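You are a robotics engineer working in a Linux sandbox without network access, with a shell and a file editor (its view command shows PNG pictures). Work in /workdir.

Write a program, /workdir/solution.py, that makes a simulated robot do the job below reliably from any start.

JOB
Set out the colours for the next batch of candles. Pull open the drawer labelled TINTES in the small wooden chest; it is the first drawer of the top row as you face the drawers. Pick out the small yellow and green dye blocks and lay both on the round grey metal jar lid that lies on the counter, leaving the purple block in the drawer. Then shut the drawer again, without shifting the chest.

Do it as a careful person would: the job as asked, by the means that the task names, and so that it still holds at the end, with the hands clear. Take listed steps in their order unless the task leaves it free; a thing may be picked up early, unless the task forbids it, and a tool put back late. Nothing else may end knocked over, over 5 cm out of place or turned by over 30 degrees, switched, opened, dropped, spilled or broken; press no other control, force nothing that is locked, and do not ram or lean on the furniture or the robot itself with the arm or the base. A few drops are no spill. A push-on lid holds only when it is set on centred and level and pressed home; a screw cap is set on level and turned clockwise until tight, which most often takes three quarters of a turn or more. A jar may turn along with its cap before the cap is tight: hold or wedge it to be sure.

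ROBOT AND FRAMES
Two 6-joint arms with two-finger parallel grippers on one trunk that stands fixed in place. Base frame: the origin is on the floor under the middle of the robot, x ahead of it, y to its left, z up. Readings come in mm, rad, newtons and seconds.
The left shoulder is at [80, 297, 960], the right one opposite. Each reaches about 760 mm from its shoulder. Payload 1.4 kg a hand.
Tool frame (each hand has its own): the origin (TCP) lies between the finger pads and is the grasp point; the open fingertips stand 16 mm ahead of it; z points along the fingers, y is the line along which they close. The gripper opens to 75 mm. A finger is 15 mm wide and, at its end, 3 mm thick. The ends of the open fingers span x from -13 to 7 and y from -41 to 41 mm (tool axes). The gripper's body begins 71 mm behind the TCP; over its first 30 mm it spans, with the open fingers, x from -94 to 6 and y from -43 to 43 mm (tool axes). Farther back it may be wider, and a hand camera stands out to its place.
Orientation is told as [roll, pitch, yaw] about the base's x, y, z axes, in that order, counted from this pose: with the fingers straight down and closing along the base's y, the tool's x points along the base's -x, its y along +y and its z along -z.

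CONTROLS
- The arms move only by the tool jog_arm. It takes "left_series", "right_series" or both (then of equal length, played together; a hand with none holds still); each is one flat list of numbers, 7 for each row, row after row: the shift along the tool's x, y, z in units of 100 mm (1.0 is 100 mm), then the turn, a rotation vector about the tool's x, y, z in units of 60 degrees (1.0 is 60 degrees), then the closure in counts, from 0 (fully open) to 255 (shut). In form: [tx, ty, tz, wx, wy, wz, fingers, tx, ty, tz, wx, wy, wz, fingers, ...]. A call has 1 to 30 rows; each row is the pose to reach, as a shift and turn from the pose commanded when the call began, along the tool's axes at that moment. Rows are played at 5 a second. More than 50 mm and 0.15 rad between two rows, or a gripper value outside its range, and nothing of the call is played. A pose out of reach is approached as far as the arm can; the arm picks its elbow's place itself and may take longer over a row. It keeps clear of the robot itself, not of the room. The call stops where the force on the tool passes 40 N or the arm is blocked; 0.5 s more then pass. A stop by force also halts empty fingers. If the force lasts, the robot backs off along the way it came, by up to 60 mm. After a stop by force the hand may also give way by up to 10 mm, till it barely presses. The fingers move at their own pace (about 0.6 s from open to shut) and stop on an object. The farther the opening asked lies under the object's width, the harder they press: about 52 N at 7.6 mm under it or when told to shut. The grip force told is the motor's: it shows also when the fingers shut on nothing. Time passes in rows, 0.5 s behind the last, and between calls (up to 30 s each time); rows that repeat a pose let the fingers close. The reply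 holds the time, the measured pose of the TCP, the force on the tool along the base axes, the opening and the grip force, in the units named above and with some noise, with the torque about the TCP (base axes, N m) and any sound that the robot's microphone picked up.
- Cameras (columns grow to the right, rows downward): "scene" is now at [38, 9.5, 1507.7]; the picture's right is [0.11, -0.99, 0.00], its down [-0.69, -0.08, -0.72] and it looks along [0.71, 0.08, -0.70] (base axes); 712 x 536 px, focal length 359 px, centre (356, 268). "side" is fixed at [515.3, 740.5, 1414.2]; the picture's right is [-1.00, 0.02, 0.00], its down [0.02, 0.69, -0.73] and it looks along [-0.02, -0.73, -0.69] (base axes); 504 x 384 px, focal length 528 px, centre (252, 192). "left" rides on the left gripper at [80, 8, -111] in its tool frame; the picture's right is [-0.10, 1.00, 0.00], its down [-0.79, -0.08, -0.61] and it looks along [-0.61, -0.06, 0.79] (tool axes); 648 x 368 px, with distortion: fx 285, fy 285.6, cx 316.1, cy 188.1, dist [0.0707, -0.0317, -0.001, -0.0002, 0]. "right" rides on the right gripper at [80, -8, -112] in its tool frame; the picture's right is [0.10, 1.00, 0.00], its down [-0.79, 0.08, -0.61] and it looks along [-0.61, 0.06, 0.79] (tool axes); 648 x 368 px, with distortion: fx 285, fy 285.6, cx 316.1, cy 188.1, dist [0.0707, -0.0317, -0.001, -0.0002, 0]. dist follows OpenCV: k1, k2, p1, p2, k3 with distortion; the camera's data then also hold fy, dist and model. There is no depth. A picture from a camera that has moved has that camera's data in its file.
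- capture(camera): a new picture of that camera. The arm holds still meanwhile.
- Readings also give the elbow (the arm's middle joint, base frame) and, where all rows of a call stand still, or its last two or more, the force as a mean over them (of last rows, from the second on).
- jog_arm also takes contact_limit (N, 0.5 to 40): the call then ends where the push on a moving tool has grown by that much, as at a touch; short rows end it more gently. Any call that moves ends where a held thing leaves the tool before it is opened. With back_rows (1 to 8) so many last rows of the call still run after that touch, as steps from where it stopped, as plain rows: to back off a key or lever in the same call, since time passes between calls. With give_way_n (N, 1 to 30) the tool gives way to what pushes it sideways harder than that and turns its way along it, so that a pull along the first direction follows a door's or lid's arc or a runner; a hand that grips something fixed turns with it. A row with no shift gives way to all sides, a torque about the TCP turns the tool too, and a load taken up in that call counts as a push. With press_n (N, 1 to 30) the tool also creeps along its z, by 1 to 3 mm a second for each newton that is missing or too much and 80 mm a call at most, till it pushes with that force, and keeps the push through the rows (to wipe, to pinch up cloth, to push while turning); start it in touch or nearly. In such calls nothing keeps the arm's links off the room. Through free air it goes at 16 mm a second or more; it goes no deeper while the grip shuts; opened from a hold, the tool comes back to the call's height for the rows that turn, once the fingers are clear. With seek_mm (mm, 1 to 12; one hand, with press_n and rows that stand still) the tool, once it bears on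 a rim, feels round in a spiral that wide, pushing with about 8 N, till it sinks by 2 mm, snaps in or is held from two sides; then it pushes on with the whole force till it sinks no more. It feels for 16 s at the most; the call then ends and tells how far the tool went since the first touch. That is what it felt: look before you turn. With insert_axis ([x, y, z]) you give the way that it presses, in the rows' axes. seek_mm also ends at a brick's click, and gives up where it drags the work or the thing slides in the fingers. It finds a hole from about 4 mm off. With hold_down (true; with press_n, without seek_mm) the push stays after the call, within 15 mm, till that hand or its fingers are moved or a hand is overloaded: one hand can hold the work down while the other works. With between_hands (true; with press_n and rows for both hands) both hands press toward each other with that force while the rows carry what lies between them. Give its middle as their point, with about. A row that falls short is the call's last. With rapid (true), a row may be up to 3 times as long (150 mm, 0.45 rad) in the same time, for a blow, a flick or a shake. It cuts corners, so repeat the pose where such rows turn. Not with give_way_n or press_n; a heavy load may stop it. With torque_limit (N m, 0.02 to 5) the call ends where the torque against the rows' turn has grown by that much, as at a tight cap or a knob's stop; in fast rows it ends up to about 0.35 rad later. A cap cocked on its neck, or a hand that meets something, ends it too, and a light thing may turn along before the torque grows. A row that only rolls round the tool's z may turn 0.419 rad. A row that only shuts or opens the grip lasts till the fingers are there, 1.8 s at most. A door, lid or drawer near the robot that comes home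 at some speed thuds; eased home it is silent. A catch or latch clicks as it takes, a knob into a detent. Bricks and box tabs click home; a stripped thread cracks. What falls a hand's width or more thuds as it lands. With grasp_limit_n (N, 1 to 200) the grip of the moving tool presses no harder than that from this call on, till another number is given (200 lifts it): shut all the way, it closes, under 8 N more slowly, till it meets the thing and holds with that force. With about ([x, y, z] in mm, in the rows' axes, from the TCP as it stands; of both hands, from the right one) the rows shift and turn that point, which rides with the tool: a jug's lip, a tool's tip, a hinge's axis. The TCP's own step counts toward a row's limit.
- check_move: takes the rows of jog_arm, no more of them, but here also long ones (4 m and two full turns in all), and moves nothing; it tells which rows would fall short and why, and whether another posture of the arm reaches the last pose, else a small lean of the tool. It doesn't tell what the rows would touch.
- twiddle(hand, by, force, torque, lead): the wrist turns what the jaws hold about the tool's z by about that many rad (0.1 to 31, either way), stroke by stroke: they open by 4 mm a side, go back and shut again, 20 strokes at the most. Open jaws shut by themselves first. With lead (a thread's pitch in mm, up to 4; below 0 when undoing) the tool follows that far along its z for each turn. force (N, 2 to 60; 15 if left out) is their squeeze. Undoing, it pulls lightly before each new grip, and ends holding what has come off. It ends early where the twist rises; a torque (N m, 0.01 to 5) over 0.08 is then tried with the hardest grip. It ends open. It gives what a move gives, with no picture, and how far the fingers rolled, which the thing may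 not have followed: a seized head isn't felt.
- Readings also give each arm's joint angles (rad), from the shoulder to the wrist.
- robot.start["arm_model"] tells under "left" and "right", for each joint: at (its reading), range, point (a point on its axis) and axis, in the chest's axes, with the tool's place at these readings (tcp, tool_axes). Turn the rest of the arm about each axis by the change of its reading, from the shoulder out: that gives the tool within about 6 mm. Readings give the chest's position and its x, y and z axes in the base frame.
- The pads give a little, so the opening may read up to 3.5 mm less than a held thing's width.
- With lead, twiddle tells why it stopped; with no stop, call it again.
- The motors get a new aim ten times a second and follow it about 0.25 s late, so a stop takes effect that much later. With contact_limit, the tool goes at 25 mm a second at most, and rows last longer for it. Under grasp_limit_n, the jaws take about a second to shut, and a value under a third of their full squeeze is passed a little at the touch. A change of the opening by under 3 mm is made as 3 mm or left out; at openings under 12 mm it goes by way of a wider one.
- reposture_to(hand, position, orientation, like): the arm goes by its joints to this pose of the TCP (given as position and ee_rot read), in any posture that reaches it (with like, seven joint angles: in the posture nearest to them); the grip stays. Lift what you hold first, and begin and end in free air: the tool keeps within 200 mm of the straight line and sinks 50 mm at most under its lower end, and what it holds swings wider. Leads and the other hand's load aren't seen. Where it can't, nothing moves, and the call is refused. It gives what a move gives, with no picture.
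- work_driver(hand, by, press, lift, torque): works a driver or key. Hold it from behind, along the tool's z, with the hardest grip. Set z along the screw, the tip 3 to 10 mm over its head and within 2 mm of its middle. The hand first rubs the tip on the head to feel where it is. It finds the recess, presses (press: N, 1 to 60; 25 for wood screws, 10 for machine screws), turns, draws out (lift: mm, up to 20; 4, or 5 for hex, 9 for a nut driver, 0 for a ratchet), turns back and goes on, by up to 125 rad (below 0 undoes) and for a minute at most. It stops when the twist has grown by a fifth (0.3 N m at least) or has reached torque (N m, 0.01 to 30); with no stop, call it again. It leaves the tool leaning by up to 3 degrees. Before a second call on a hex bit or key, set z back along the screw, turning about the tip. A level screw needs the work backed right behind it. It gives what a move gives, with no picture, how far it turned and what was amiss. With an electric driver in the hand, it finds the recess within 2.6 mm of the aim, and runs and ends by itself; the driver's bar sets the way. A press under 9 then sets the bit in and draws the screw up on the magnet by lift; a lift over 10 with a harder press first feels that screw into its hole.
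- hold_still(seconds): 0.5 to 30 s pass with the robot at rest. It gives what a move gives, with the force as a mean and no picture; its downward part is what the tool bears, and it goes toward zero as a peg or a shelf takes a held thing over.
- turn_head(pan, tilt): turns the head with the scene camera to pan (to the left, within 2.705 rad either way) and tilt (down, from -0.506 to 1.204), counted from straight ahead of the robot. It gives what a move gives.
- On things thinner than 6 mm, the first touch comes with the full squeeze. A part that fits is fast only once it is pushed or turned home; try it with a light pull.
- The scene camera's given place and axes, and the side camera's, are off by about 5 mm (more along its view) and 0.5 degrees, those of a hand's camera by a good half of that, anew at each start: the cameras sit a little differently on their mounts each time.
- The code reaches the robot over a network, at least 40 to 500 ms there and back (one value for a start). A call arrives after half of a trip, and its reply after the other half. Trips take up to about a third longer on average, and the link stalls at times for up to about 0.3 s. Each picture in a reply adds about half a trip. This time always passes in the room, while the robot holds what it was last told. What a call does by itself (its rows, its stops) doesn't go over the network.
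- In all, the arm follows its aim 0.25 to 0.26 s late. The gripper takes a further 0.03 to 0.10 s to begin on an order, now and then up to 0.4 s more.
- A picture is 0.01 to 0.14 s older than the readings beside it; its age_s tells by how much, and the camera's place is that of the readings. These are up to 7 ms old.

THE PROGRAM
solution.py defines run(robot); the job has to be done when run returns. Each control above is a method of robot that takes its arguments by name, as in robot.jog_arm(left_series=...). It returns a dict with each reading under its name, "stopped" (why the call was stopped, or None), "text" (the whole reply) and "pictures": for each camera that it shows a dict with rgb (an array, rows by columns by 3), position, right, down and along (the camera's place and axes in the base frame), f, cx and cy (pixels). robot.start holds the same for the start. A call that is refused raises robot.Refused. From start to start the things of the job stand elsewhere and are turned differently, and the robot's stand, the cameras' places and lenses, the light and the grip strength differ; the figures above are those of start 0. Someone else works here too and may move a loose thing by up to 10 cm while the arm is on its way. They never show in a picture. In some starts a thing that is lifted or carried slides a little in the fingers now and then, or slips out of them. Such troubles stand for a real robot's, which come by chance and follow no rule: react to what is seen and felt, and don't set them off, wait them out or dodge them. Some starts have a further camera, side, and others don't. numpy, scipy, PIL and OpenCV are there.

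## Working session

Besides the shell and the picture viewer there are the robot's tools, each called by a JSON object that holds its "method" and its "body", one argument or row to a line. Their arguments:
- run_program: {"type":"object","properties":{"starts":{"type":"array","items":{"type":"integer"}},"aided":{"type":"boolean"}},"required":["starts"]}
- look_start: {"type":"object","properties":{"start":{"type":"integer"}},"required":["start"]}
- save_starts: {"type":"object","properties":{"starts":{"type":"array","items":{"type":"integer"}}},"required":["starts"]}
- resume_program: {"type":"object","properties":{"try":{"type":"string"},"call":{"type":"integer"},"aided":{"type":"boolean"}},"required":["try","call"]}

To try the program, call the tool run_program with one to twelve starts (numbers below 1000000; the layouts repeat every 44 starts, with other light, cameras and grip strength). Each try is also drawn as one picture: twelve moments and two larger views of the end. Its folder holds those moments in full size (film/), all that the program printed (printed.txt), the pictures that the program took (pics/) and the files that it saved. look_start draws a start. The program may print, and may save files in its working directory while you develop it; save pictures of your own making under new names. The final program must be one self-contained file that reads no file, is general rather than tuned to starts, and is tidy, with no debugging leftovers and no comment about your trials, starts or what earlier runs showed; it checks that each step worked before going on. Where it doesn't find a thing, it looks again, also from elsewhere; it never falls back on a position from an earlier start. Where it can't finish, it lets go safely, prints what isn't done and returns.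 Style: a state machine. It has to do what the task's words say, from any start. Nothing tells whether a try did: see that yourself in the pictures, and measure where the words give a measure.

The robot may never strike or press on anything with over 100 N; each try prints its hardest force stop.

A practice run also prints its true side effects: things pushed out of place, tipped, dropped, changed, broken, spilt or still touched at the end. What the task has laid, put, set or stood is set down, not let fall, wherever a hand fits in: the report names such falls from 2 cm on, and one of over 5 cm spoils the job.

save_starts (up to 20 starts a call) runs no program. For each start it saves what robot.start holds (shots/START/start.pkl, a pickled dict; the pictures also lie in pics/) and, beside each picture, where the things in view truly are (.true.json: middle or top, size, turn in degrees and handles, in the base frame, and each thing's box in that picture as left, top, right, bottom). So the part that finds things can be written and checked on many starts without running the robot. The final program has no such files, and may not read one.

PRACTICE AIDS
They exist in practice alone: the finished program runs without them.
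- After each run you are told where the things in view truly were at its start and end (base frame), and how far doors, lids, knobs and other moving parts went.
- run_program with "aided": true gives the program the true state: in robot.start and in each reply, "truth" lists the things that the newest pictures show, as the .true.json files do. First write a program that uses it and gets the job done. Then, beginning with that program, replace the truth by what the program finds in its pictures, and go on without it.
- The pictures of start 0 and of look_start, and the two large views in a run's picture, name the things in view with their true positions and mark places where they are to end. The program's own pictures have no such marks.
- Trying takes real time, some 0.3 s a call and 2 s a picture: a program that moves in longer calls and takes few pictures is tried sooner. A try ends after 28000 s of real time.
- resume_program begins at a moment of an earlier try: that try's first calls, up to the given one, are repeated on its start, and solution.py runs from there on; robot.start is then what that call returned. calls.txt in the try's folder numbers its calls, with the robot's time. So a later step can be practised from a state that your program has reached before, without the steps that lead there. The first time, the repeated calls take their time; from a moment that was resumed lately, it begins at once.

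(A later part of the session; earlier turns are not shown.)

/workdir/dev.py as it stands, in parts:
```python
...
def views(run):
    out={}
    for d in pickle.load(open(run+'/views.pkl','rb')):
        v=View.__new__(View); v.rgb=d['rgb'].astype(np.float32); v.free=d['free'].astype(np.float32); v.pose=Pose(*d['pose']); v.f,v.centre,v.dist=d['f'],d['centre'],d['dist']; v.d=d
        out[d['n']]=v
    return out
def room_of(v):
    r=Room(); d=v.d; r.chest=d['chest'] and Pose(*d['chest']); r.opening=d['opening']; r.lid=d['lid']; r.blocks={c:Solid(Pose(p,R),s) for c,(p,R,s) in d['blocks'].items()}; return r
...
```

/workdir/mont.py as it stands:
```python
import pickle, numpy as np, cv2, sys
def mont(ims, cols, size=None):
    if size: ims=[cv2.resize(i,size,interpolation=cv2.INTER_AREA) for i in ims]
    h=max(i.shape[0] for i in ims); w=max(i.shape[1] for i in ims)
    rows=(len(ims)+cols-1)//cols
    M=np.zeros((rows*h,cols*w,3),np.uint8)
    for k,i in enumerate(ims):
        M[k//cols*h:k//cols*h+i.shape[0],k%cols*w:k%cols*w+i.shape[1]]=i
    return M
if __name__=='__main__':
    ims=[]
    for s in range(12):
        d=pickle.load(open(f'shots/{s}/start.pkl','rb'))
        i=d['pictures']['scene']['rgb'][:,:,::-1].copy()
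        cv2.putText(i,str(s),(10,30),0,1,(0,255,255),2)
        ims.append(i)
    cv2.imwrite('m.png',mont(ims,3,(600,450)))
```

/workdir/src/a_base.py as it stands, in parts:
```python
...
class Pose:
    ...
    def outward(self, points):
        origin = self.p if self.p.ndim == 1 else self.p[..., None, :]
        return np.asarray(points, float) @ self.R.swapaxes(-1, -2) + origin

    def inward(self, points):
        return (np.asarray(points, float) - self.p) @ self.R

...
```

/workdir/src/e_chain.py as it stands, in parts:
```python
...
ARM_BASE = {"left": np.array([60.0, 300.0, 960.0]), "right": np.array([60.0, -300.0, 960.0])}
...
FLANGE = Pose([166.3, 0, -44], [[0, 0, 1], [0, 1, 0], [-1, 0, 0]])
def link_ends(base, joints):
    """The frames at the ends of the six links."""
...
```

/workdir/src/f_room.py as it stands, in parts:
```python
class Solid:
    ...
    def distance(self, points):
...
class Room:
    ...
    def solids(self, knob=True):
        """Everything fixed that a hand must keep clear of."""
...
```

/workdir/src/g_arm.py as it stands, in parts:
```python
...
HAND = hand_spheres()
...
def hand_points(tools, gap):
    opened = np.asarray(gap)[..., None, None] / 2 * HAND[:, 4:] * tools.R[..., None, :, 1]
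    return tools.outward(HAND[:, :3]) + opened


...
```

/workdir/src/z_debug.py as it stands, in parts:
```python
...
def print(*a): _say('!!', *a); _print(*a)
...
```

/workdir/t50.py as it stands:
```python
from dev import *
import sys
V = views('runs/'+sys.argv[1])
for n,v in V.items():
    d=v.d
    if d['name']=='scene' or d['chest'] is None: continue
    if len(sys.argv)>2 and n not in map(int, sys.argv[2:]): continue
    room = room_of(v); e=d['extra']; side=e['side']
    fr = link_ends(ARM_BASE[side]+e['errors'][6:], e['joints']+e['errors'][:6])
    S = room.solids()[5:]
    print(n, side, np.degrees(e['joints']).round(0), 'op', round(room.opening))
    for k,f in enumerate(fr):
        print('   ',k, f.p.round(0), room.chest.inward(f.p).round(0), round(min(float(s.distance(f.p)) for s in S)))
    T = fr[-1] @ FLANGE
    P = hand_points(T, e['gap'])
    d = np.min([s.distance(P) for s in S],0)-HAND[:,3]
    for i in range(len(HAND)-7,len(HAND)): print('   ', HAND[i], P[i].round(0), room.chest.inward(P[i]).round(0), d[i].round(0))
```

```bash
cd /workdir && grep -v "^      \(call\|rows\)" runs/018_start18/events.txt | cut -c1-170 | grep -B28 -A32 '!!'
```

```text
    grip (40.0,) -> 40.2
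    follow miss [-1.   0.1 -1.1] calls 1
   look 33 l [-140.6  106.8  170.1] (0 -45 -0) n 379 0.97 ride 92/100 corr [-0.4 -0.6 -0.2] 0.1 deg op 96.6 
== find_block green call 33 t 52.5
   look 38 r [ -8.4  78.  205.5] (60 1 -16) n 143 0.97 ride 94/106 corr [ 15.  -15.6   3.5] 1.7 deg op 97.2 
     spot green [452.6 -67.6 810. ] 0.96
     fit_block green [453.1 -67.1 814. ] yaw 21 h 8 fill 0.74
     spot yellow [442.  -42.1 810. ] 0.97
     fit_block yellow [441.5 -42.6 814. ] yaw 87 h 8 fill 0.74
     spot purple [464.7 -91.5 810. ] 0.99
     fit_block purple [465.2 -90.5 814. ] yaw 39 h 8 fill 0.76
== pick_block green call 38 t 66.8
  plan_pick left c2.7 [452.6 -62.7 827.7] (-84 -25 0) g31 n12
    grip (np.float64(30.92168332809066),) -> 31.3
   look 44 l [-49.  121.9 164.5] (-84 -25 1) n 92 0.84 ride 75/91 corr [-1.6  0.8  1.1] 0.6 deg op 97.2 
     fit_block none
    follow miss [-0.2  0.9 -0.5] calls 1
   look 46 l [-46.2 112.6 121.8] (-84 -25 -0) n 61 0.98 ride 43/46 corr [ 0.1  0.4 -0.5] 0.0 deg op 97.2 
     fit_block none
    follow miss [-1.2  0.1 -1.2] calls 1
    settle miss [ 0.4  0.5 -1.2] calls 1
   look 49 l [-47.3 110.7 110.8] (-84 -25 -0) n 60 1.00 ride 35/35 corr [-1.6 -1.1 -0.7] 0.2 deg op 97.2 
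     fit_block none
    follow miss [-0.5  0.3  1.5] calls 1
    grip (0, 30) -> 13.1
    follow miss [ 0.4  0.6 -2.8] calls 1
== lay_block green call 52 t 96.7
  plan_laying left c1.0 [636.7 154.3 749.4] (-0 -35 0) g23 n11
!! LAY_BLOCK: the left arm stopped: stopped in row 10 (left hand): the held thing left the tool; the commanded pose is now the measured one
== recover green call 54 t 104.0
    grip (23.0,) -> 23.0
== find_things green call 55 t 105.4
   scene True 493 0.95 [480.7 -66.6 828. ] op 99.2
     lid True [649.1 140.7 732. ] 0.61 1.00
== find_block green call 59 t 112.6
   scene True 490 0.95 [480.7 -66.6 828. ] op 99.2
     lid True [649.1 140.7 732. ] 0.61 1.00
     spot green [628.1 151.2 732. ] 0.95
   look 63 l [ 65.2 316.  130.3] (-40 -31 -15) n 144 0.95 ride 22/24 corr [1.5 0.3 3. ] 0.4 deg op 97.2 
     spot green [626.6 152.7 732. ] 1.00
     fit_block green [629.1 151.7 736. ] yaw 0 h 8 fill 0.80
== find_block yellow call 63 t 124.4
   look 67 r [-57.3 110.6 200.5] (40 -15 15) n 133 0.90 ride 110/135 corr [3.  0.8 0.9] 0.4 deg op 100.0 
     spot yellow [439.2 -43.6 810. ] 0.92
     fit_block yellow [439.7 -43.1 814. ] yaw 0 h 8 fill 0.77
     spot green [ 402.  -109.8  810. ] 0.00
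     spot purple [463.4 -91.5 810. ] 0.99
     fit_block purple [463.9 -90.5 814. ] yaw 42 h 8 fill 0.66
== pick_block yellow call 67 t 137.0
  plan_pick right c5.4 [441.1 -50.5 828.5] (95 -35 4) g30 n15
    grip (np.float64(29.537544213197663),) -> 29.7
   look 70 r [-58.7 107.6 173.9] (95 -35 5) n 49 0.86 ride 40/51 corr [-1.2  2.1  1.9] 0.5 deg op 99.7 
     fit_block yellow [439.  -43.1 814. ] yaw 0 h 8 fill 0.70
    follow miss [-1.4  1.4 -2.5] calls 1
   look 72 r [-56.9 112.8 145.7] (95 -35 4) n 37 0.76 ride 20/26 corr [ 1.9 -1.8  1.1] 0.5 deg op 99.7 
     fit_block none
    follow miss [-1.7  0.8 -1.6] calls 1
    settle miss [-0.   0.  -0.8] calls 3
   look 77 r [-58.1 121.7 121.7] (96 -35 4) n 40 0.98 ride 29/30 corr [-0.1  2.1 -0.6] 0.5 deg op 99.7 
     fit_block none
    settle miss [-0.8 -0.6 -1.9] calls 3
--
   look 180 l [-146.4  107.6  156.8] (0 -45 0) n 361 0.98 ride 70/77 corr [ 3.3  1.  -1.3] 0.5 deg op 99.6 
    follow miss [ 0.8 -0.3  1.6] calls 1
    settle miss [ 0.  -0.1  0.7] calls 2
   look 184 l [-133.7  105.9  127.3] (-0 -45 0) n 313 0.98 ride 56/63 corr [-1.5 -1.4  0. ] 0.3 deg op 99.5 
    settle miss [ 1.3 -0.1  0.5] calls 3
   look 188 l [-129.8  108.   127. ] (1 -45 -0) n 317 0.98 ride 53/61 corr [ 0.9  0.8 -0.1] 0.1 deg op 99.4 
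    settle miss [ 0.7 -0.3  0.2] calls 1
   look 190 l [-130.3  107.7  126.8] (1 -45 -0) n 318 0.99 ride 53/61 corr [ 1.   0.7 -0. ] 0.2 deg op 99.5 
    follow miss [ 2.1 -1.7  4.3] calls 1
    settle miss [ 0.1 -0.5  1. ] calls 2
   look 194 l [-126.2  105.3  114.7] (0 -45 -0) n 299 0.98 ride 53/58 corr [-1.7 -1.4  0.1] 0.3 deg op 99.4 
    settle miss [ 0.8 -0.   0.8] calls 1
   look 196 l [-123.9  106.9  114.5] (0 -45 -0) n 301 0.98 ride 53/58 corr [-0.3 -0.3  0.1] 0.0 deg op 99.3 
    grip (0, 15) -> 17.2
    follow miss [-1.9  0.5 -0.1] calls 1
   look 199 l [-77.2 107.2 114. ] (0 -45 -0) n 331 0.98 ride 42/46 corr [-0.3 -0.4  0.3] 0.1 deg op 53.1 
    follow miss [-1.2  0.9  0.2] calls 1
   look 201 l [-31.1 107.3 113.9] (0 -45 -0) n 233 0.99 ride 10/10 corr [-0.  -0.6 -0.1] 0.0 deg op 7.0 
    follow miss [-1.3  0.2  0.2] calls 1
   look 203 l [-23.7 107.7 114.1] (0 -45 -0) n 214 0.99 ride 10/10 corr [0.1 0.4 0.1] 0.1 deg op -0.2 
    grip (40.0,) -> 40.2
    follow miss [ 0.  -0.4 -0.8] calls 1
   look 206 l [-45.4 108.2 156.9] (1 -45 -0) n 279 0.99 ride 27/27 corr [ 2.   1.7 -0.8] 0.2 deg op 0.8 
== check_job yellow call 206 t 328.0
   scene True 506 0.94 [480.7 -66.6 828. ] op 0.7
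     lid True [650.5 141.3 732. ] 0.64 1.00
     spot green [653.5 154.8 732. ] 0.95
     spot yellow [650.5 124.8 732. ] 0.76
!! Done: the yellow and the green block lie on the lid, and the drawer is shut.
```

```bash
cd /workdir && cat runs/018_start18/printed.txt; grep -v "^      \(call\|rows\)" runs/018_start18/events.txt | cut -c1-170 | awk '/== find_block yellow call 63/{f=1} f' | grep -v "follow\|settle\|look" | head -70; awk '/== lay_block green call 52/,/== find_things green call 55/' runs/018_start18/events.txt | cut -c1-260
```

```text
LAY_BLOCK: the left arm stopped: stopped in row 10 (left hand): the held thing left the tool; the commanded pose is now the measured one
Done: the yellow and the green block lie on the lid, and the drawer is shut.
FT OD FB PB LB R FT FB FB PB LB FB PB LB FB FB PB LB FB FB SD CJ | calls 210 pics 59 cpu 36
== find_block yellow call 63 t 124.4
     spot yellow [439.2 -43.6 810. ] 0.92
     fit_block yellow [439.7 -43.1 814. ] yaw 0 h 8 fill 0.77
     spot green [ 402.  -109.8  810. ] 0.00
     spot purple [463.4 -91.5 810. ] 0.99
     fit_block purple [463.9 -90.5 814. ] yaw 42 h 8 fill 0.66
== pick_block yellow call 67 t 137.0
  plan_pick right c5.4 [441.1 -50.5 828.5] (95 -35 4) g30 n15
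    grip (np.float64(29.537544213197663),) -> 29.7
     fit_block yellow [439.  -43.1 814. ] yaw 0 h 8 fill 0.70
     fit_block none
     fit_block none
     fit_block none
     fit_block none
     fit_block none
    grip (0, 30) -> 13.1
== lay_block yellow call 93 t 168.6
  plan_laying right c67.4 [639.3 120.3 749.8] (20 -60 10) g23 n11
  plan_laying right c2.3 [495.  104.9 740.9] (10 -25 10) g23 n11
    grip (np.float64(23.003651994547297),) -> 23.0
== find_block green call 103 t 188.0
     lid True [657.2 142.8 729.6] 0.56 0.83
     spot green [631.7 145.8 729.6] 0.39
     fit_block green [635.7 150.8 733.6] yaw 18 h 8 fill 0.08
     spot green [630.2 151.8 729.6] 1.00
     fit_block green [631.7 150.8 733.6] yaw 0 h 8 fill 0.85
     spot yellow [609.7 126.8 720. ] 0.02
     spot purple [603.2  88.8 729.6] 0.00
== pick_block green call 108 t 203.9
  plan_pick left c2.0 [624.8 150.8 746.5] (-0 -40 0) g28 n11
    grip (np.float64(28.0),) -> 27.8
     fit_block green [632.2 151.3 733.6] yaw 0 h 8 fill 0.84
     fit_block green [634.2 152.8 733.6] yaw 0 h 8 fill 0.84
     fit_block green [634.7 153.8 733.6] yaw 0 h 8 fill 0.82
     fit_block green [635.2 154.3 733.6] yaw 0 h 8 fill 0.81
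     fit_block green [636.7 153.3 733.6] yaw 0 h 8 fill 0.81
    grip (0, 30) -> 12.9
== lay_block green call 132 t 231.3
  plan_laying left c0.8 [661.8 156.3 750.3] (-10 -40 0) g23 n11
     lid True [647.5 144.2 732.5] 0.58 1.00
     lid True [646.6 142.5 732.6] 0.71 1.00
     lid True [647.2 142.7 731.7] 0.76 0.98
     lid True [647.  142.1 731.5] 0.78 0.97
    grip (np.float64(23.00000095488565),) -> 23.0
== find_block green call 148 t 248.2
     lid True [646.6 142.8 733.2] 0.56 1.00
     spot green [648.1 157.8 733.2] 0.99
     fit_block green [651.1 156.3 737.2] yaw 81 h 8 fill 0.84
== find_block yellow call 149 t 248.2
     spot yellow [494.8 106.4 720. ] 0.99
     fit_block yellow [495.8 105.4 724. ] yaw 9 h 8 fill 0.88
     spot green [405.8  15.4 720. ] 0.00
     spot purple [405.8  15.4 720. ] 0.00
== pick_block yellow call 151 t 252.8
  plan_pick left c1.4 [494.8 111.3 737.3] (-81 -35 0) g28 n11
    grip (np.float64(28.0),) -> 27.8
     fit_block yellow [497.3 107.4 724. ] yaw 9 h 8 fill 0.78
     fit_block yellow [497.3 106.9 724. ] yaw 9 h 8 fill 0.75
     fit_block yellow [496.8 106.9 724. ] yaw 9 h 8 fill 0.80
    grip (0, 30) -> 12.9
== lay_block yellow call 164 t 274.7
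  plan_laying left c1.3 [642.3 130.2 753.7] (-60 -40 10) g23 n11
     lid True [648.4 142.  732. ] 0.66 1.00
     lid True [648.7 140.2 731.6] 0.75 1.00
    grip (np.float64(23.000004357398367),) -> 23.0
== find_block green call 174 t 289.8
     lid True [648.6 141.7 732. ] 0.75 1.00
     spot green [650.1 158.2 732. ] 0.98
     fit_block green [653.1 156.2 736. ] yaw 78 h 8 fill 0.83
== find_block yellow call 175 t 289.8
== lay_block green call 52 t 96.7
  plan_laying left c1.0 [636.7 154.3 749.4] (-0 -35 0) g23 n11
      rows l clear [29 29 31 35 41 51 60 60 60 60 52 44 39 38 40 47 56] min 29.2 at [-50.  119.1 168.4]
      call 53 t 100.8 l 17 rows F [-13.2   5.7  -3.6] gap 13.1  
      rows l clear [60 60 60 60 60 60 60 60 60 60 60 60 57 49 45 43] min 42.9 at [137.6 331.3  71.9]
      call 54 t 104.0 l 16 rows F [ 0.5 -0.7 -0.1] gap 0.9 stopped in row 10 (left hand): the held thing left the tool; the commanded pose is now the measured one [('heard', 'thud')]
!! LAY_BLOCK: the left arm stopped: stopped in row 10 (left hand): the held thing left the tool; the commanded pose is now the measured one
== recover green call 54 t 104.0
      call 55 t 105.4 l 3 rows F [-4.1  0.8 -1.1] gap 23.0  
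    grip (23.0,) -> 23.0
== find_things green call 55 t 105.4
```

```bash
cd /workdir && python3 t30.py runs/018_start31 94 98 105 110 116 155 && cat t30.py
```

```text
from dev import *
import sys
V=views(sys.argv[1]); ims=[overlay(V[int(n)]) for n in sys.argv[2:]]
ims=[cv2.resize(i,(648,368)) for i in ims]
while len(ims)%2: ims.append(ims[0]*0)
cv2.imwrite('/tmp/o.png',np.vstack([np.hstack(ims[i:i+2]) for i in range(0,len(ims),2)]))
```

View /tmp/o.png

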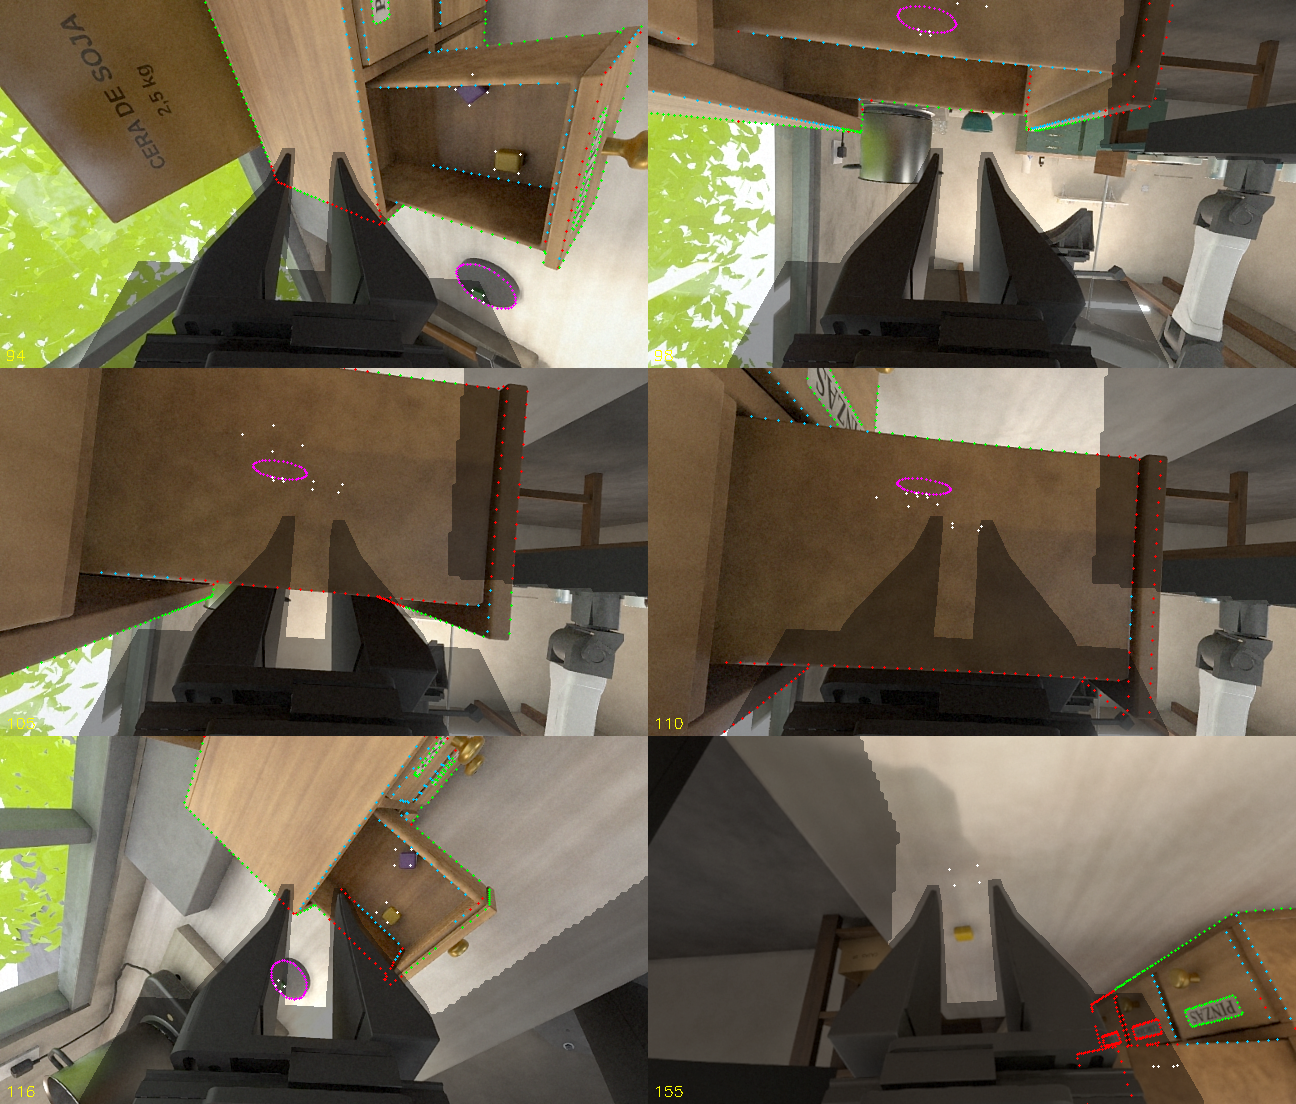

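```bash
cd /workdir && awk '/== pick_block yellow call 94/,/== find_block yellow call 114/' runs/018_start31/events.txt | cut -c1-200; python3 t50.py 018_start31 105 108 110 | grep -v "^    [0-5] \|^    \["; python3 - <<'E'
from dev import *
V=views('runs/018_start31'); v=V[110]; e=v.d['extra']; room=room_of(v)
fr = link_ends(ARM_BASE['right']+e['errors'][6:], e['joints']+e['errors'][:6]); T=fr[-1]@FLANGE
P=hand_points(T,24.0); S=room.solids()[5:]
d=np.min([s.distance(P) for s in S],0)-HAND[:,3]
for i in np.argsort(d)[:8]: print(HAND[i], room.chest.inward(P[i]), d[i])
p=fr[3].outward([0,0,62]); print(room.chest.inward(p), min(s.distance(p) for s in S))
print(np.degrees(e['errors'][:6]))
E
```

```text
== pick_block yellow call 94 t 179.2
  plan_pick right c9.8 [586.5 -58.7 825.8] (90 -50 0) g24 n16
      call 95 t 182.2 r 3 rows F [-6.  -3.6 -0.2] gap 23.0  
    grip (np.float64(24.0),) -> 23.0
      rows r clear [41 40 38 37 35 33 33 33 32 32 34 37 43 51] min 32.2 at [-28.9  92.2 203.2]
      call 96 t 185.6 r 14 rows F [-8.2 -0.8 -3.5] gap 23.0  
      rows r clear [59 60 60 60 60 60 60 50 40 31 27 23 21] min 21.1 at [-58.2 124.1 173. ]
      call 97 t 188.8 r 13 rows F [-4.2 -1.2  0.1] gap 23.0  
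   look 98 r [-59.2 121.  182.2] (90 -60 0) n 89 0.93 ride 90/100 corr [-1.5 -0.7  1. ] 0.2 deg op 98.3 
     fit_block none
      rows r clear [25 22 18 14 11 10 10 10] min 10.0 at [-57.2 124.2 147.9]
      call 99 t 191.3 r 8 rows F [0.  0.1 1.3] gap 23.0  
    follow miss [0.4 0.8 3.2] calls 1
   look 100 r [-56.9 124.  148.9] (90 -55 -0) n 82 0.92 ride 58/71 corr [-0.6  0.3 -0.1] 0.2 deg op 98.2 
     fit_block none
      rows r clear [ 9 10  8  6  5  3  3] min 2.5 at [-57.3 124.1 117.1]
      call 101 t 193.6 r 7 rows F [-12.7  -2.9  -0.4] gap 23.0  
    follow miss [-2.5  0.  -4.3] calls 1
      call 102 t 194.4 r 1 rows F [-11.   -2.3   0.1] gap 23.0  
      call 103 t 195.2 r 1 rows F [-4.7 -1.4 -0.8] gap 23.0  
      call 104 t 196.0 r 1 rows F [-9.1 -2.3  0.2] gap 23.0  
    settle miss [ 2.7  0.5 10.3] calls 3
   look 105 r [-54.5 122.2 130.9] (90 -50 -1) n 70 0.89 ride 39/56 corr [-0.7 -1.3 -0.1] 0.3 deg op 98.3 
     fit_block none
      call 106 t 197.4 r 1 rows F [-11.7  -2.9  -0.5] gap 23.0  
      call 107 t 198.2 r 1 rows F [-12.   -1.5  -0.9] gap 23.0  
    settle miss [ 0.5 -0.5  0.4] calls 2
   look 108 r [-57.7 122.9 120.5] (90 -50 0) n 50 0.93 ride 54/56 corr [-1.5  0.4 -0.7] 0.3 deg op 99.0 
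     fit_block none
      rows r clear [6 6 5 4 4 4] min 3.6 at [-56.5 124.9 117.3]
      call 109 t 200.2 r 6 rows F [-11.   -2.2  -0.8] gap 23.0  
    follow miss [-0.2  0.6 -0.5] calls 1
   look 110 r [-57.3 123.1 109.7] (90 -50 0) n 48 0.84 ride 31/43 corr [ 0.3 -0.4 -0.6] 0.1 deg op 98.9 
     fit_block none
      rows r clear [4 4 4 4 4] min 3.6 at [-55.3 124.3 112.6]
      call 111 t 202.2 r 5 rows F [12.7  2.1  1.6] gap 23.0  
    follow miss [ 3.2  1.9 10. ] calls 1
      call 112 t 204.6 r 6 rows F [-6.2 -1.9  0.7] gap 0.0  
    grip (0, 30) -> 0.0
      call 113 t 206.4 r 3 rows F [ 0.8 -0.3  0.9] gap 24.0  
    grip (np.float64(24.0),) -> 24.0
      rows r clear [ 5  6  9  7 12 13 15 18 23 25 28 31 33 34] min 4.7 at [-52.5 125.1 125.1]
      call 114 t 210.0 r 14 rows F [-11.2  -1.   -2.4] gap 24.0  
    follow miss [ 0.4 -0.3  4.2] calls 1
!! the fingers missed the yellow block
== find_block yellow call 114 t 210.0
105 right [ 16. -21.  18.  71.  48. -66.] op 98
108 right [ 16. -19.  17.  72.  48. -66.] op 99
110 right [ 16. -19.  20.  69.  48. -66.] op 99
[  6.5  24.  -60.    0.    1. ] [-92.66  72.57 143.44] 1.7019543647766113
[  6.5   23.67 -54.     0.     1.  ] [-92.39  77.17 139.58] 1.9722435474395752
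[  6.5   23.33 -51.5    0.     1.  ] [-92.08  79.08 137.97] 2.279292583465576
[  6.5  22.5 -49.    0.    1. ] [-91.28  81.01 136.36] 3.086300849914551
[  6.5  24.  -66.    0.    1. ] [-92.6   67.98 147.31] 3.148439407348633
[  6.5   21.67 -46.5    0.     1.  ] [-90.47  82.93 134.75] 3.893308639526367
[ 6.5 -2.7 16.   0.  -1. ] [-42.76 131.36  94.44] 4.44263219833374
[ 6.5  0.  16.   0.  -1. ] [-45.46 131.32  94.45] 4.445816516876221
[  1.26  40.13 268.45] 106.447495
[-0.91  1.24 -1.17  3.35 -0.33 -1.86]
```

```bash
cd /workdir && cat ed.py build.sh && cat src/a_base.py src/d_things.py && sed -n 40,191p src/b_chest.py
```

```text
def sub(p,a,b):
    s=open(p).read(); assert s.count(a)==1,(p,a,s.count(a)); open(p,'w').write(s.replace(a,b))
def between(p,a,b,new):
    s=open(p).read(); i=s.index(a); j=s.index(b,i) if b else len(s); open(p,'w').write(s[:i]+new+s[j:])
A,B,C,D,E,F,G,H,J,Z=['src/'+n+'.py' for n in 'a_base b_chest c_hand d_things e_chain f_room g_arm h_plan i_job z_debug'.split()]
cd /workdir; if [ "$1" = final ]; then cat src/[a-y]_*.py > solution.py; else cat src/[a-z]_*.py > solution.py; fi; python -c "import ast;ast.parse(open('solution.py').read())"
from collections import namedtuple
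from copy import copy
from enum import Enum, auto

import cv2
import numpy as np
from scipy.spatial.transform import Rotation

UP = np.array([0.0, 0.0, 1.0])
FINGERS_DOWN = np.diag([-1.0, 1.0, -1.0])


def turn(rotvec):
    rotvec = np.array(rotvec, float)
    return Rotation.from_rotvec(rotvec.reshape(-1, 3)).as_matrix().reshape(rotvec.shape + (3,))


def turn_between(a, b):
    """Rotation vector that takes the axes a to the axes b."""
    return Rotation.from_matrix(b @ a.swapaxes(-1, -2)).as_rotvec()


def hand_axes(yaw, pitch, roll=0.0):
    """Tool axes for a heading, a lean about the closing line (below 0: forward) and a slope of that line."""
    angles = np.stack(np.broadcast_arrays(yaw, roll, pitch), -1)
    axes = Rotation.from_euler("ZXY", angles.reshape(-1, 3), degrees=True).as_matrix()
    return axes.reshape(angles.shape + (3,)) @ FINGERS_DOWN


def unit(v):
    return v / np.maximum(np.linalg.norm(v, axis=-1, keepdims=True), 1e-9)


def along(rows, marks, places):
    """The rows, which stand at these marks, interpolated at other places."""
    return np.stack([np.interp(places, marks, column) for column in rows.T], -1)


def combinations(*ranges):
    return np.stack(np.meshgrid(*ranges, indexing="ij"), -1).reshape(-1, len(ranges)).T.astype(float)


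class Pose:
    """A frame, or an array of frames: the origin p and the axes, the columns of R."""

    def __init__(self, p, R):
        p, R = np.asarray(p, float), np.asarray(R, float)
        shape = np.broadcast_shapes(p.shape[:-1], R.shape[:-2])
        self.p, self.R = np.broadcast_to(p, shape + (3,)), np.broadcast_to(R, shape + (3, 3))

    def __getitem__(self, index):
        return Pose(self.p[index], self.R[index])

    def __matmul__(self, other):
        return Pose(self.p + (self.R @ other.p[..., None])[..., 0], self.R @ other.R)

    def inverse(self):
        return Pose(-self.R.T @ self.p, self.R.T)

    def outward(self, points):
        origin = self.p if self.p.ndim == 1 else self.p[..., None, :]
        return np.asarray(points, float) @ self.R.swapaxes(-1, -2) + origin

    def inward(self, points):
        return (np.asarray(points, float) - self.p) @ self.R

    def shifted(self, by):
        return Pose(self.p + by, self.R)

    def nudged(self, d):
        return Pose(self.p + d[..., :3], turn(d[..., 3:6]) @ self.R)

    def way_to(self, other):
        return np.concatenate([other.p - self.p, turn_between(self.R, other.R)], -1)


class View:
    """A picture with its lens; pose is the camera's (x right, y down, z along)."""

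    def __init__(self, picture):
        self.rgb = np.asarray(picture["rgb"], np.float32)
        u, _, v = np.linalg.svd(np.array([picture["right"], picture["down"], picture["along"]], float).T)
        self.pose = Pose(picture["position"], u @ v)
        self.f = np.array([picture["f"], picture.get("fy", picture["f"])], float)
        self.centre = np.array([picture["cx"], picture["cy"]], float) - 0.5
        self.dist = np.array(picture.get("dist", np.zeros(5)), float)
        self.free = np.ones(self.rgb.shape[:2], np.float32)

    def distort(self, xy):
        k1, k2, p1, p2, k3 = self.dist[:5]
        x, y = xy[..., 0], xy[..., 1]
        r2 = np.minimum(x * x + y * y, 2.5)
        gain = 1 + r2 * (k1 + r2 * (k2 + r2 * k3))
        return np.stack([x * gain + 2 * p1 * x * y + p2 * (r2 + 2 * x * x),
                         y * gain + p1 * (r2 + 2 * y * y) + 2 * p2 * x * y], -1)

    def project(self, points, pose=None):
        q = (pose or self.pose).inward(points)
        uv = self.distort(q[..., :2] / np.maximum(q[..., 2:], 1.0)) * self.f + self.centre
        return np.where(q[..., 2:] > 15, uv, -1e4)

    def rays(self, uv, pose=None):
        seen = (np.asarray(uv, float) - self.centre) / self.f
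        xy = seen
        for _ in range(6):
            xy = xy + seen - self.distort(xy)
        return unit(np.concatenate([xy, np.ones_like(xy[..., :1])], -1)) @ (pose or self.pose).R.T

    def on_level(self, uv, z):
        """Where the rays through these pixels meet the height z."""
        d = self.rays(uv)
        return self.pose.p + d * ((z - self.pose.p[2]) / np.minimum(d[..., 2:], -1e-3))

    def sees(self, uv):
        return sample(self.free, uv) > 0.99


def sample(image, uv):
    """Bilinear values of an image at any array of pixel places; 0 outside it."""
    flat = np.asarray(uv, np.float32).reshape(-1, 2)
    padded = np.zeros((max(1, -(-len(flat) // 1024)) * 1024, 2), np.float32)
    padded[:len(flat)] = flat
    values = cv2.remap(image, padded.reshape(-1, 1024, 2), None, cv2.INTER_LINEAR)
    return values.reshape((-1,) + image.shape[2:])[:len(flat)].reshape(np.shape(uv)[:-1] + image.shape[2:])


def blur(image, sigma):
    return cv2.GaussianBlur(image, (0, 0), sigma)


LID_RADIUS, LID_HEIGHT = 35.7, 12.0
BLOCK_WIDTH, BLOCK_HEIGHT = 14.0, 8.0
FLAT = np.array([BLOCK_WIDTH, BLOCK_WIDTH, BLOCK_HEIGHT])
ON_EDGE = np.array([BLOCK_WIDTH, BLOCK_HEIGHT, BLOCK_WIDTH])
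CORNERS = np.array([(x, y, z) for x in (-0.5, 0.5) for y in (-0.5, 0.5) for z in (-0.5, 0.5)])


def circle(count):
    angles = np.arange(count) * 2 * np.pi / count
    return np.c_[np.cos(angles), np.sin(angles), 0 * angles]


def level_grid(centre, half, step):
    """Points of a level square grid, as rows along x and columns along y."""
    x, y = np.meshgrid(*(np.arange(-h, h + step / 2, step) for h in np.broadcast_to(half, 2)), indexing="ij")
    return np.dstack([x, y, 0 * x]) + centre


def search_chest(view, opening):
    """The likeliest poses of the chest in a wide picture: wood where it should be, none on the labels or around."""
    rgb = blur(view.rgb, 0.6)
    wood = blur((woodness(rgb).clip(0, 0.35) - 0.05) * (rgb[..., 0] > 1.1 * rgb[..., 1]), 1.2)
    inside = [(x, y, 162) for x in (15, 75, 135) for y in np.linspace(-150, 150, 6)]
    inside += [(-4, y, z) for y in np.linspace(-145, 145, 4) for z in (18, 95)]
    labels = [(-4 - opening * (c == r == 1), c * COLUMN + y, 60 + r * ROW)
              for c in (-1, 0, 1) for r in (0, 1) for y in (-22, 22)]
    outside = [(x, y, z) for x, z in ((-35, 0), (168, 162)) for y in np.linspace(-150, 150, 6)]
    outside += [(x, y, z) for x, z in ((0, 10), (140, 162)) for y in (-185, 185)]
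    places = level_grid([560, -100, COUNTER_Z], [320, 500], 8.0).reshape(-1, 3)
    found = []
    for yaw in np.radians(np.arange(-42, 43, 6)):
        axes, score = turn(UP * yaw), 0
        for points, weight in ((inside, 1.0), (labels, -0.5), (outside, -0.5)):
            score += weight * sample(wood, view.project(places[:, None] + np.array(points) @ axes.T)).mean(1)
        found.append((score.max(), Pose(places[score.argmax()], axes)))
    return [pose for _, pose in sorted(found, key=lambda item: -item[0])[:4]]


def match_from_afar(view, chest, opening):
    """Matches the chest, whose place on the counter is only roughly known, to a picture of the scene camera."""
    pose = chest.inverse() @ view.pose
    slides = np.array([[10, 0, 0, 0, 0, 0, 0], [0, 10, 0, 0, 0, 0, 0], 0.05 * np.r_[np.cross(UP, pose.p), UP, 0]])
    spread = slides.T @ slides + np.diag([5, 5, 6, 0.009, 0.009, 0.009, 1.5]) ** 2
    return Match(view, pose, opening, spread)


def bare_counter(view, grid, lid, shown):
    """Which points of a level grid show plain counter that runs on unbroken from the lid's surroundings."""
    rgb = np.log(sample(blur(view.rgb, 0.8), view.project(grid)) + 15)
    known, away = shown(grid), np.linalg.norm((grid - lid)[..., :2], axis=-1)
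    around = known & (away > 50) & (away < 90)
    off = rgb - np.median(rgb[around], 0)
    light = off.mean(-1)
    edges = np.hypot(*np.gradient(blur(light, 1.0))) / np.linalg.norm(grid[1, 0] - grid[0, 0])
    plain = known & (np.abs(light) < 0.9) & (np.ptp(off, axis=-1) < 0.2) & (edges < 0.012)
    patches = cv2.connectedComponents(cv2.erode(np.uint8(plain), np.ones((3, 3))), connectivity=4)[1]
    sizes = np.bincount(patches[around], minlength=2)
    return patches == 1 + sizes[1:].argmax()


def faces_eye(points, spokes, eye):
    """Whether the lid's wall, which looks along the spokes at these points, is turned to the eye."""
    return (unit(eye - points) * spokes).sum(-1) > 0.15


def search_lid(view, centre, half, shown):
    """The place near `centre` that looks most like the grey round lid, and how much (0 to 1)."""
    step, rim = 2.0, int(LID_RADIUS / 2) + 3
    top, picture = level_grid(centre, np.add(half, rim * step), step), blur(view.rgb, 0.7)
    rows, columns = top.shape[0] - 2 * rim, top.shape[1] - 2 * rim
    score, seen, spokes = np.zeros((rows, columns)), np.zeros((rows, columns)), circle(48)
    for grid in (top - UP * LID_HEIGHT, top):
        rgb = blur(sample(picture, view.project(grid)), 0.7)
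        known = cv2.erode(shown(grid).astype(np.float32), np.ones((3, 3)))
        slope = np.dstack(np.gradient(np.log(rgb.mean(-1) + 15)))
        slope /= np.linalg.norm(slope, axis=-1, keepdims=True) + 0.025
        for spoke in spokes:
            i, j = np.round(rim + spoke[:2] * LID_RADIUS / step).astype(int)
            window = np.s_[i:i + rows, j:j + columns]
            counts = known[window] * (grid is top or faces_eye(grid[window], spoke, view.pose.p))
            score += counts * (np.abs(slope[window] @ spoke[:2]) - np.abs(slope[window] @ [spoke[1], -spoke[0]]))
            seen += counts
    colourful = blur((rgb.max(-1) - rgb.min(-1)) / (rgb.max(-1) + 20), 6)[rim:rim + rows, rim:rim + columns]
    score = score / np.maximum(seen, 0.8 * len(spokes)) - 2 * np.maximum(colourful - 0.25, 0)
    i, j = np.unravel_index(score.argmax(), score.shape)
    return top[i + rim, j + rim], score[i, j]


def fit_lid(view, top, height_spread, shown):
    """Fits the lid's outline to the picture: the middle of its top, and the share of the outline in view found."""
    start, spokes = np.array(top, float), circle(60)
    edges = spokes * LID_RADIUS
    edges[faces_eye(top + edges, spokes, view.pose.p), 2] = -LID_HEIGHT
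    tangents = np.cross(UP, spokes)
    weight = np.diag(1 / np.array([10, 10, height_spread]) ** 2)
    size = view.f[0] * LID_RADIUS / np.linalg.norm(top - view.pose.p)
    for reach in np.maximum(np.round(size * np.array([0.1, 0.07, 0.05, 0, 0])), 2):
        points = top + edges
        uv, visible = view.project(points), shown(points)
        normal = unit((view.project(points + tangents) - uv)[:, ::-1] * [1, -1])
        offset, strength = edge_offsets(view, uv, normal, reach)
        rows = np.stack([((view.project(points + axis) - uv) * normal).sum(1) for axis in np.eye(3)], 1)
        trust, step = np.clip((strength - 0.04) / 0.12, 0, 1) * visible, np.zeros(3)
        for _ in range(5):
            w = trust / (1 + (2 * (offset - rows @ step) / reach) ** 2) ** 2
            step = np.linalg.solve((rows.T * w) @ rows + weight, (rows.T * w) @ offset - weight @ (top - start))
        top = top + step
    return top, ((trust > 0.2) & (np.abs(offset - rows @ step) < 1.0)).sum() / max(visible.sum(), 30)


def dye_share(rgb, colour):
    """How much each pixel has this block's colour, from 0 to 1; the chest's wood has none of the three."""
    red, green, blue = np.moveaxis(rgb / (rgb.max(-1, keepdims=True) + 8), -1, 0)
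    greener, redder = green - 0.55 * blue - 0.45 * red, red - green
    signs = {"yellow": [greener / 0.12, redder / 0.04 + 1.5, (red - blue) / 0.15 - 1],
             "green": [greener / 0.15, -redder / 0.08 - 0.5],
             "purple": [-greener / 0.12 - 0.3]}
    return np.clip(signs[colour], 0, 1).prod(0)


def search_block(view, colour, floor, allowed, shown):
    """The point of the level grid `floor` on which this block seems to lie, and how clearly (0 to 1)."""
    top = floor + UP * BLOCK_HEIGHT
    step = np.linalg.norm(floor[1, 0] - floor[0, 0])
    known = shown(top).astype(np.float32)
    share = sample(dye_share(blur(view.rgb, 0.8), colour), view.project(top)) * known
    x, y = np.mgrid[-14:15, -14:15] * step
    core, ring = np.hypot(x, y) < 7, (np.hypot(x, y) > 12) & (np.hypot(x, y) < 18)
    means = [cv2.filter2D(share, -1, np.float32(k / k.sum()), borderType=cv2.BORDER_CONSTANT)
             / np.maximum(cv2.filter2D(known, -1, np.float32(k / k.sum()), borderType=cv2.BORDER_CONSTANT), least)
             for k, least in ((core, 0.5), (ring, 0.25))]
    score = (means[0] - means[1]) * allowed
    best = np.unravel_index(score.argmax(), score.shape)
    return floor[best], score[best]


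def fit_block(view, colour, foot, shown):
    """Fits a block that lies near `foot`, flat or on edge: its pose, its size, and how much of its top was seen."""
    step, half = 0.5, 40
    grid = level_grid(foot + UP * BLOCK_HEIGHT, 2 * half * step, step)
    known = cv2.erode(shown(grid[::2, ::2]).astype(np.float32), np.ones((3, 3)))
    known = cv2.resize(known, grid.shape[:2])
    rgb = sample(blur(view.rgb, 0.6), view.project(grid))
    dye = np.abs(rgb @ [-0.45, 1, -0.55]) * np.clip(4 * dye_share(rgb, colour), 0, 1)
    away = np.linalg.norm(grid[..., :2] - foot[:2], axis=-1)
    core, around = dye[(away < 7) & (known > 0.5)], dye[(away > 13) & (known > 0.5)]
    if min(len(core), len(around)) < 20:
        return None, FLAT, 0.0
    low = np.median(around)
    own = np.float32(np.clip(2 * (dye - low) / max(np.percentile(core, 70) - low, 1.0) - 1, -1, 1) * known)
    slant = (foot - view.pose.p)[:2] / (view.pose.p[2] - foot[2])
    best = (-np.inf,)
    for size, yaws, handicap in ((FLAT, range(0, 90, 3), 0), (ON_EDGE, range(0, 180, 6), 80)):
        for yaw in np.radians(yaws):
            corners = (CORNERS * (size - [1.4, 1.4, 0])) @ turn(UP * yaw).T + UP * (size[2] / 2 - BLOCK_HEIGHT)
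            flat = ((corners[:, :2] + corners[:, 2:] * slant) / step + half)[:, ::-1]
            whole, top = np.zeros((2, 2 * half + 1, 2 * half + 1), np.float32)
            for mask, outline in ((whole, flat), (top, flat[1::2])):
                cv2.fillConvexPoly(mask, cv2.convexHull(np.int32(outline * 16)), 1, shift=4)
            on_top = cv2.matchTemplate(own, top, cv2.TM_CCORR)
            score = on_top + 0.7 * cv2.matchTemplate(own.clip(0), whole - top, cv2.TM_CCORR) - handicap
            score[away[half:-half, half:-half] > 11] = -np.inf
            at = np.unravel_index(score.argmax(), score.shape)
            if score[at] > best[0]:
                middle = grid[at[0] + half, at[1] + half] + UP * (size[2] / 2 - BLOCK_HEIGHT)
                best = (score[at], Pose(middle, turn(UP * yaw)), size, on_top[at] / top.sum())
    return best[1:]
    box, every = near.argmin(1), np.arange(len(rays))
    distance = near[every, box]
    return distance, np.where(distance < 1e9, box, -1), entry[every, box].argmax(-1)


def box_edges(low, high, spacing):
    """Points along the edges of boxes, with their directions and the boxes that they belong to."""
    points, tangents, owners = [], [], []
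    for box, (lo, hi) in enumerate(zip(low, high)):
        for axis in range(3):
            count = int((hi[axis] - lo[axis]) / spacing[box])
            if count < 2:
                continue
            j, k = (axis + 1) % 3, (axis + 2) % 3
            for a in (lo[j], hi[j])[:1 + int(hi[j] - lo[j] > 1)]:
                for b in (lo[k], hi[k])[:1 + int(hi[k] - lo[k] > 1)]:
                    edge = np.zeros((count, 3))
                    edge[:, axis] = lo[axis] + (np.arange(count) + 0.5) / count * (hi[axis] - lo[axis])
                    edge[:, j], edge[:, k] = a, b
                    points.append(edge)
                    tangents.append(np.tile(np.eye(3)[axis], (count, 1)))
                    owners.append(np.full(count, box))
    return np.concatenate(points), np.concatenate(tangents), np.concatenate(owners)


def woodness(rgb):
    """High on the chest's orange wood, low on the counter, the labels and the robot."""
    return np.clip((rgb[..., 0] - rgb[..., 2]) / (rgb[..., 0] + rgb[..., 2] + 10), 0.05, 0.45)


class Outline:
    """The chest's edges that a camera at `pose` (chest frame) sees, and how they move in the picture
    with seven numbers: the camera's shift and turn, and the drawer's opening."""

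    def __init__(self, view, pose, opening, side=2.0):
        low, high, material, rides, rounding = chest_parts(opening)
        away = np.linalg.norm(pose.p - pose.p.clip(low, high), axis=1)
        spacing = np.select([material == LABEL, material == BRASS], [3.0, np.inf], np.clip(away / 25, 3.0, 6.0))
        points, tangents, owner = box_edges(low, high, spacing)
        reach = np.linalg.norm(points - pose.p, axis=1)
        uv = view.project(points, pose)
        onward = view.project(points + tangents, pose) - uv
        normal = unit(onward[:, ::-1] * [1, -1])
        i = np.flatnonzero((np.abs(uv / view.centre - 1) < 1.3).all(1)
                           & (np.linalg.norm(onward, axis=1) * reach > 0.25 * view.f[0]))
        i = i[cast(pose.p, unit(points[i] - pose.p), low, high)[0] > reach[i] - 0.6]
        points, tangents, owner, uv, normal = points[i], tangents[i], owner[i], uv[i], normal[i]
        corner = 1.0 * np.isclose(points, high[owner]) - np.isclose(points, low[owner])
        graze = unit(np.cross(tangents, points - pose.p))
        graze *= np.sign((graze * corner).sum(1, keepdims=True))
        skyline = (graze * corner >= 0).all(1)
        points = points + rounding[owner, None] * (np.where(skyline[:, None], graze, unit(corner)) - corner)
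        (d0, b0, f0), (d1, b1, f1) = (cast(pose.p, view.rays(uv + s * side * normal, pose), low, high)
                                      for s in (-1, 1))
        m0, m1 = (np.where(b < 0, NOTHING, material[b]) for b in (b0, b1))
        sign = (m1 == WOOD).astype(float) - (m0 == WOOD)
        label = material[owner] == LABEL
        crease = (m0 == WOOD) & (m1 == WOOD) & ((f0 != f1) | (np.abs(d0 - d1) > 25))
        keep = ((sign != 0) | crease) & (m0 != BRASS) & (m1 != BRASS) & (label == ((m0 == LABEL) | (m1 == LABEL)))
        keep &= skyline | (rounding[owner] < 1)
        self.points, self.uv, self.normal = points[keep], view.project(points[keep], pose), normal[keep]
        self.sign, self.label, self.rides = sign[keep], label[keep], rides[owner[keep]]
        steps = np.diag([0.1, 0.1, 0.1, 1e-3, 1e-3, 1e-3, 0.1])
        self.motion = np.stack([(view.project(self.points - self.rides[:, None] * [d[6], 0, 0], pose.nudged(d))
                                 - self.uv) / d.sum() for d in steps], -1)


def edge_flux(view, uv, normal, sign, sigma):
    """How much of an edge runs through these pixels: of the wood's colour, or where `sign` is 0, of the light."""
    rgb = blur(view.rgb, 0.6)
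    layers = blur(np.dstack([woodness(rgb), np.log(rgb.mean(-1) + 15)]), sigma)
    slopes = sample(np.float32(np.dstack(np.gradient(layers, axis=(1, 0))) * view.free[..., None] * 2.5 * sigma), uv)
    wood, light = np.moveaxis(slopes[..., :2] * normal[:, :1] + slopes[..., 2:] * normal[:, 1:], -1, 0)
    return np.where(sign != 0, sign * wood, 0.2 * np.minimum(np.abs(light), 0.6))


def search_outline(view, pose, opening, spread):
    """Coarse match of the outline to the picture: a random search that narrows round its best draws."""
    random = np.random.default_rng(0)
    line = Outline(view, pose, opening)
    use = random.permutation(np.flatnonzero(view.sees(line.uv) | (line.sign != 0)))[:300]
    if len(use) < 20:
        return np.zeros(7)
    weight = np.linalg.inv(spread)
    mean, cover = np.zeros(7), spread
    for sigma in (6, 5, 4, 3, 2.5, 2, 1.5):
        draws = random.multivariate_normal(mean, cover, 1500)
        uv = line.uv[use] + (line.motion[use] @ draws.T).transpose(2, 0, 1)
        score = edge_flux(view, uv, line.normal[use], line.sign[use], sigma).sum(1)
        score -= 0.15 * ((draws @ weight) * draws).sum(1)
        best = draws[np.argsort(-score)[:50]]
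        mean, cover = best.mean(0), 1.5 * np.cov(best.T) + 1e-4 * spread
    return mean


def search_opening(view, pose):
    """The opening of the drawer that fits the picture best, for a camera whose pose is known."""
    def fit(opening):
        line = Outline(view, pose, opening)
        return (edge_flux(view, line.uv, line.normal, line.sign, 1.5) - 0.04 * view.sees(line.uv)).sum()

    return max(np.arange(0, DRAWER_TRAVEL + 1, 2.5), key=fit)


def edge_offsets(view, uv, normal, reach, rise=None):
    """Offset along the normal and strength of the clearest edge near each pixel.
    Where `rise` is not 0, only an edge whose blue rises with that sign counts."""
    steps = np.arange(-reach - 1, reach + 1.01, 0.5)
    along = normal[:, ::-1] * [1, -1]
    places = uv[:, None] + steps[:, None] * normal[:, None]
    profile = np.mean([sample(view.rgb, places + s * along[:, None]) for s in (-1.5, -0.5, 0.5, 1.5)], 0)
    slope = (profile[:, 3:] - profile[:, :-3]) / (profile.mean(1, keepdims=True) + 12)
    strength = np.linalg.norm(slope, axis=-1)
    if rise is not None:
        strength = np.where(rise[:, None] != 0, np.maximum(1.5 * rise[:, None] * slope[..., 2], 0), strength)
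    middle = (steps[3:] + steps[:-3]) / 2
    inner = strength[:, 1:-1]
    peaks = inner * (inner >= strength[:, :-2]) * (inner >= strength[:, 2:])
    i = (peaks * np.exp(-0.5 * (middle[1:-1] / reach) ** 2)).argmax(1) + 1
    every = np.arange(len(uv))
    a, b, c = (strength[every, i + k] for k in (-1, 0, 1))
    offset = middle[i] + 0.5 * np.clip(0.5 * (c - a) / np.maximum(2 * b - a - c, 1e-6), -1, 1)
    return offset, peaks[every, i - 1] * view.sees(places).all(1)


class Match:
    """The chest's outline fitted to a picture: the camera's pose in the chest's frame, the opening,
    what the picture tells about these seven numbers, and the share of the edges that was found."""

    def __init__(self, view, pose, opening, spread, search=True):
        weight = np.linalg.inv(spread)
        total = search_outline(view, pose, opening, spread) if search else np.zeros(7)
        for reach, width in ((4, 2.5), (3, 1.5), (2.5, 1.0), (2, 0.8), (2, 0.7)):
            line = Outline(view, pose.nudged(total), opening + total[6])
            offset, strength = edge_offsets(view, line.uv, line.normal, reach, -line.sign * line.label)
            rows = (line.motion * line.normal[..., None]).sum(1)
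            trust = np.clip((strength - 0.08) / 0.25, 0, 1) * np.where(line.sign != 0, 1.0, 0.5)
            step = np.zeros(7)
            for _ in range(6):
                w = trust / (1 + ((offset - rows @ step) / width) ** 2) ** 2
                told = (rows.T * w) @ rows
                pull = (rows.T * w) @ offset
                step = np.linalg.solve(told + weight, pull - weight @ total)
            total = total + step
        self.pose, self.opening = pose.nudged(total), opening + total[6]
        self.told, self.pull = told, pull - told @ step
        self.line = line
        self.found = (np.abs(offset - rows @ step) < 1.0) & (strength > 0.12)
        expected = (line.sign != 0) & view.sees(line.uv)
        self.count = int((self.found & expected).sum())
        self.share = self.count / max(expected.sum(), 1)
        self.change = total
```

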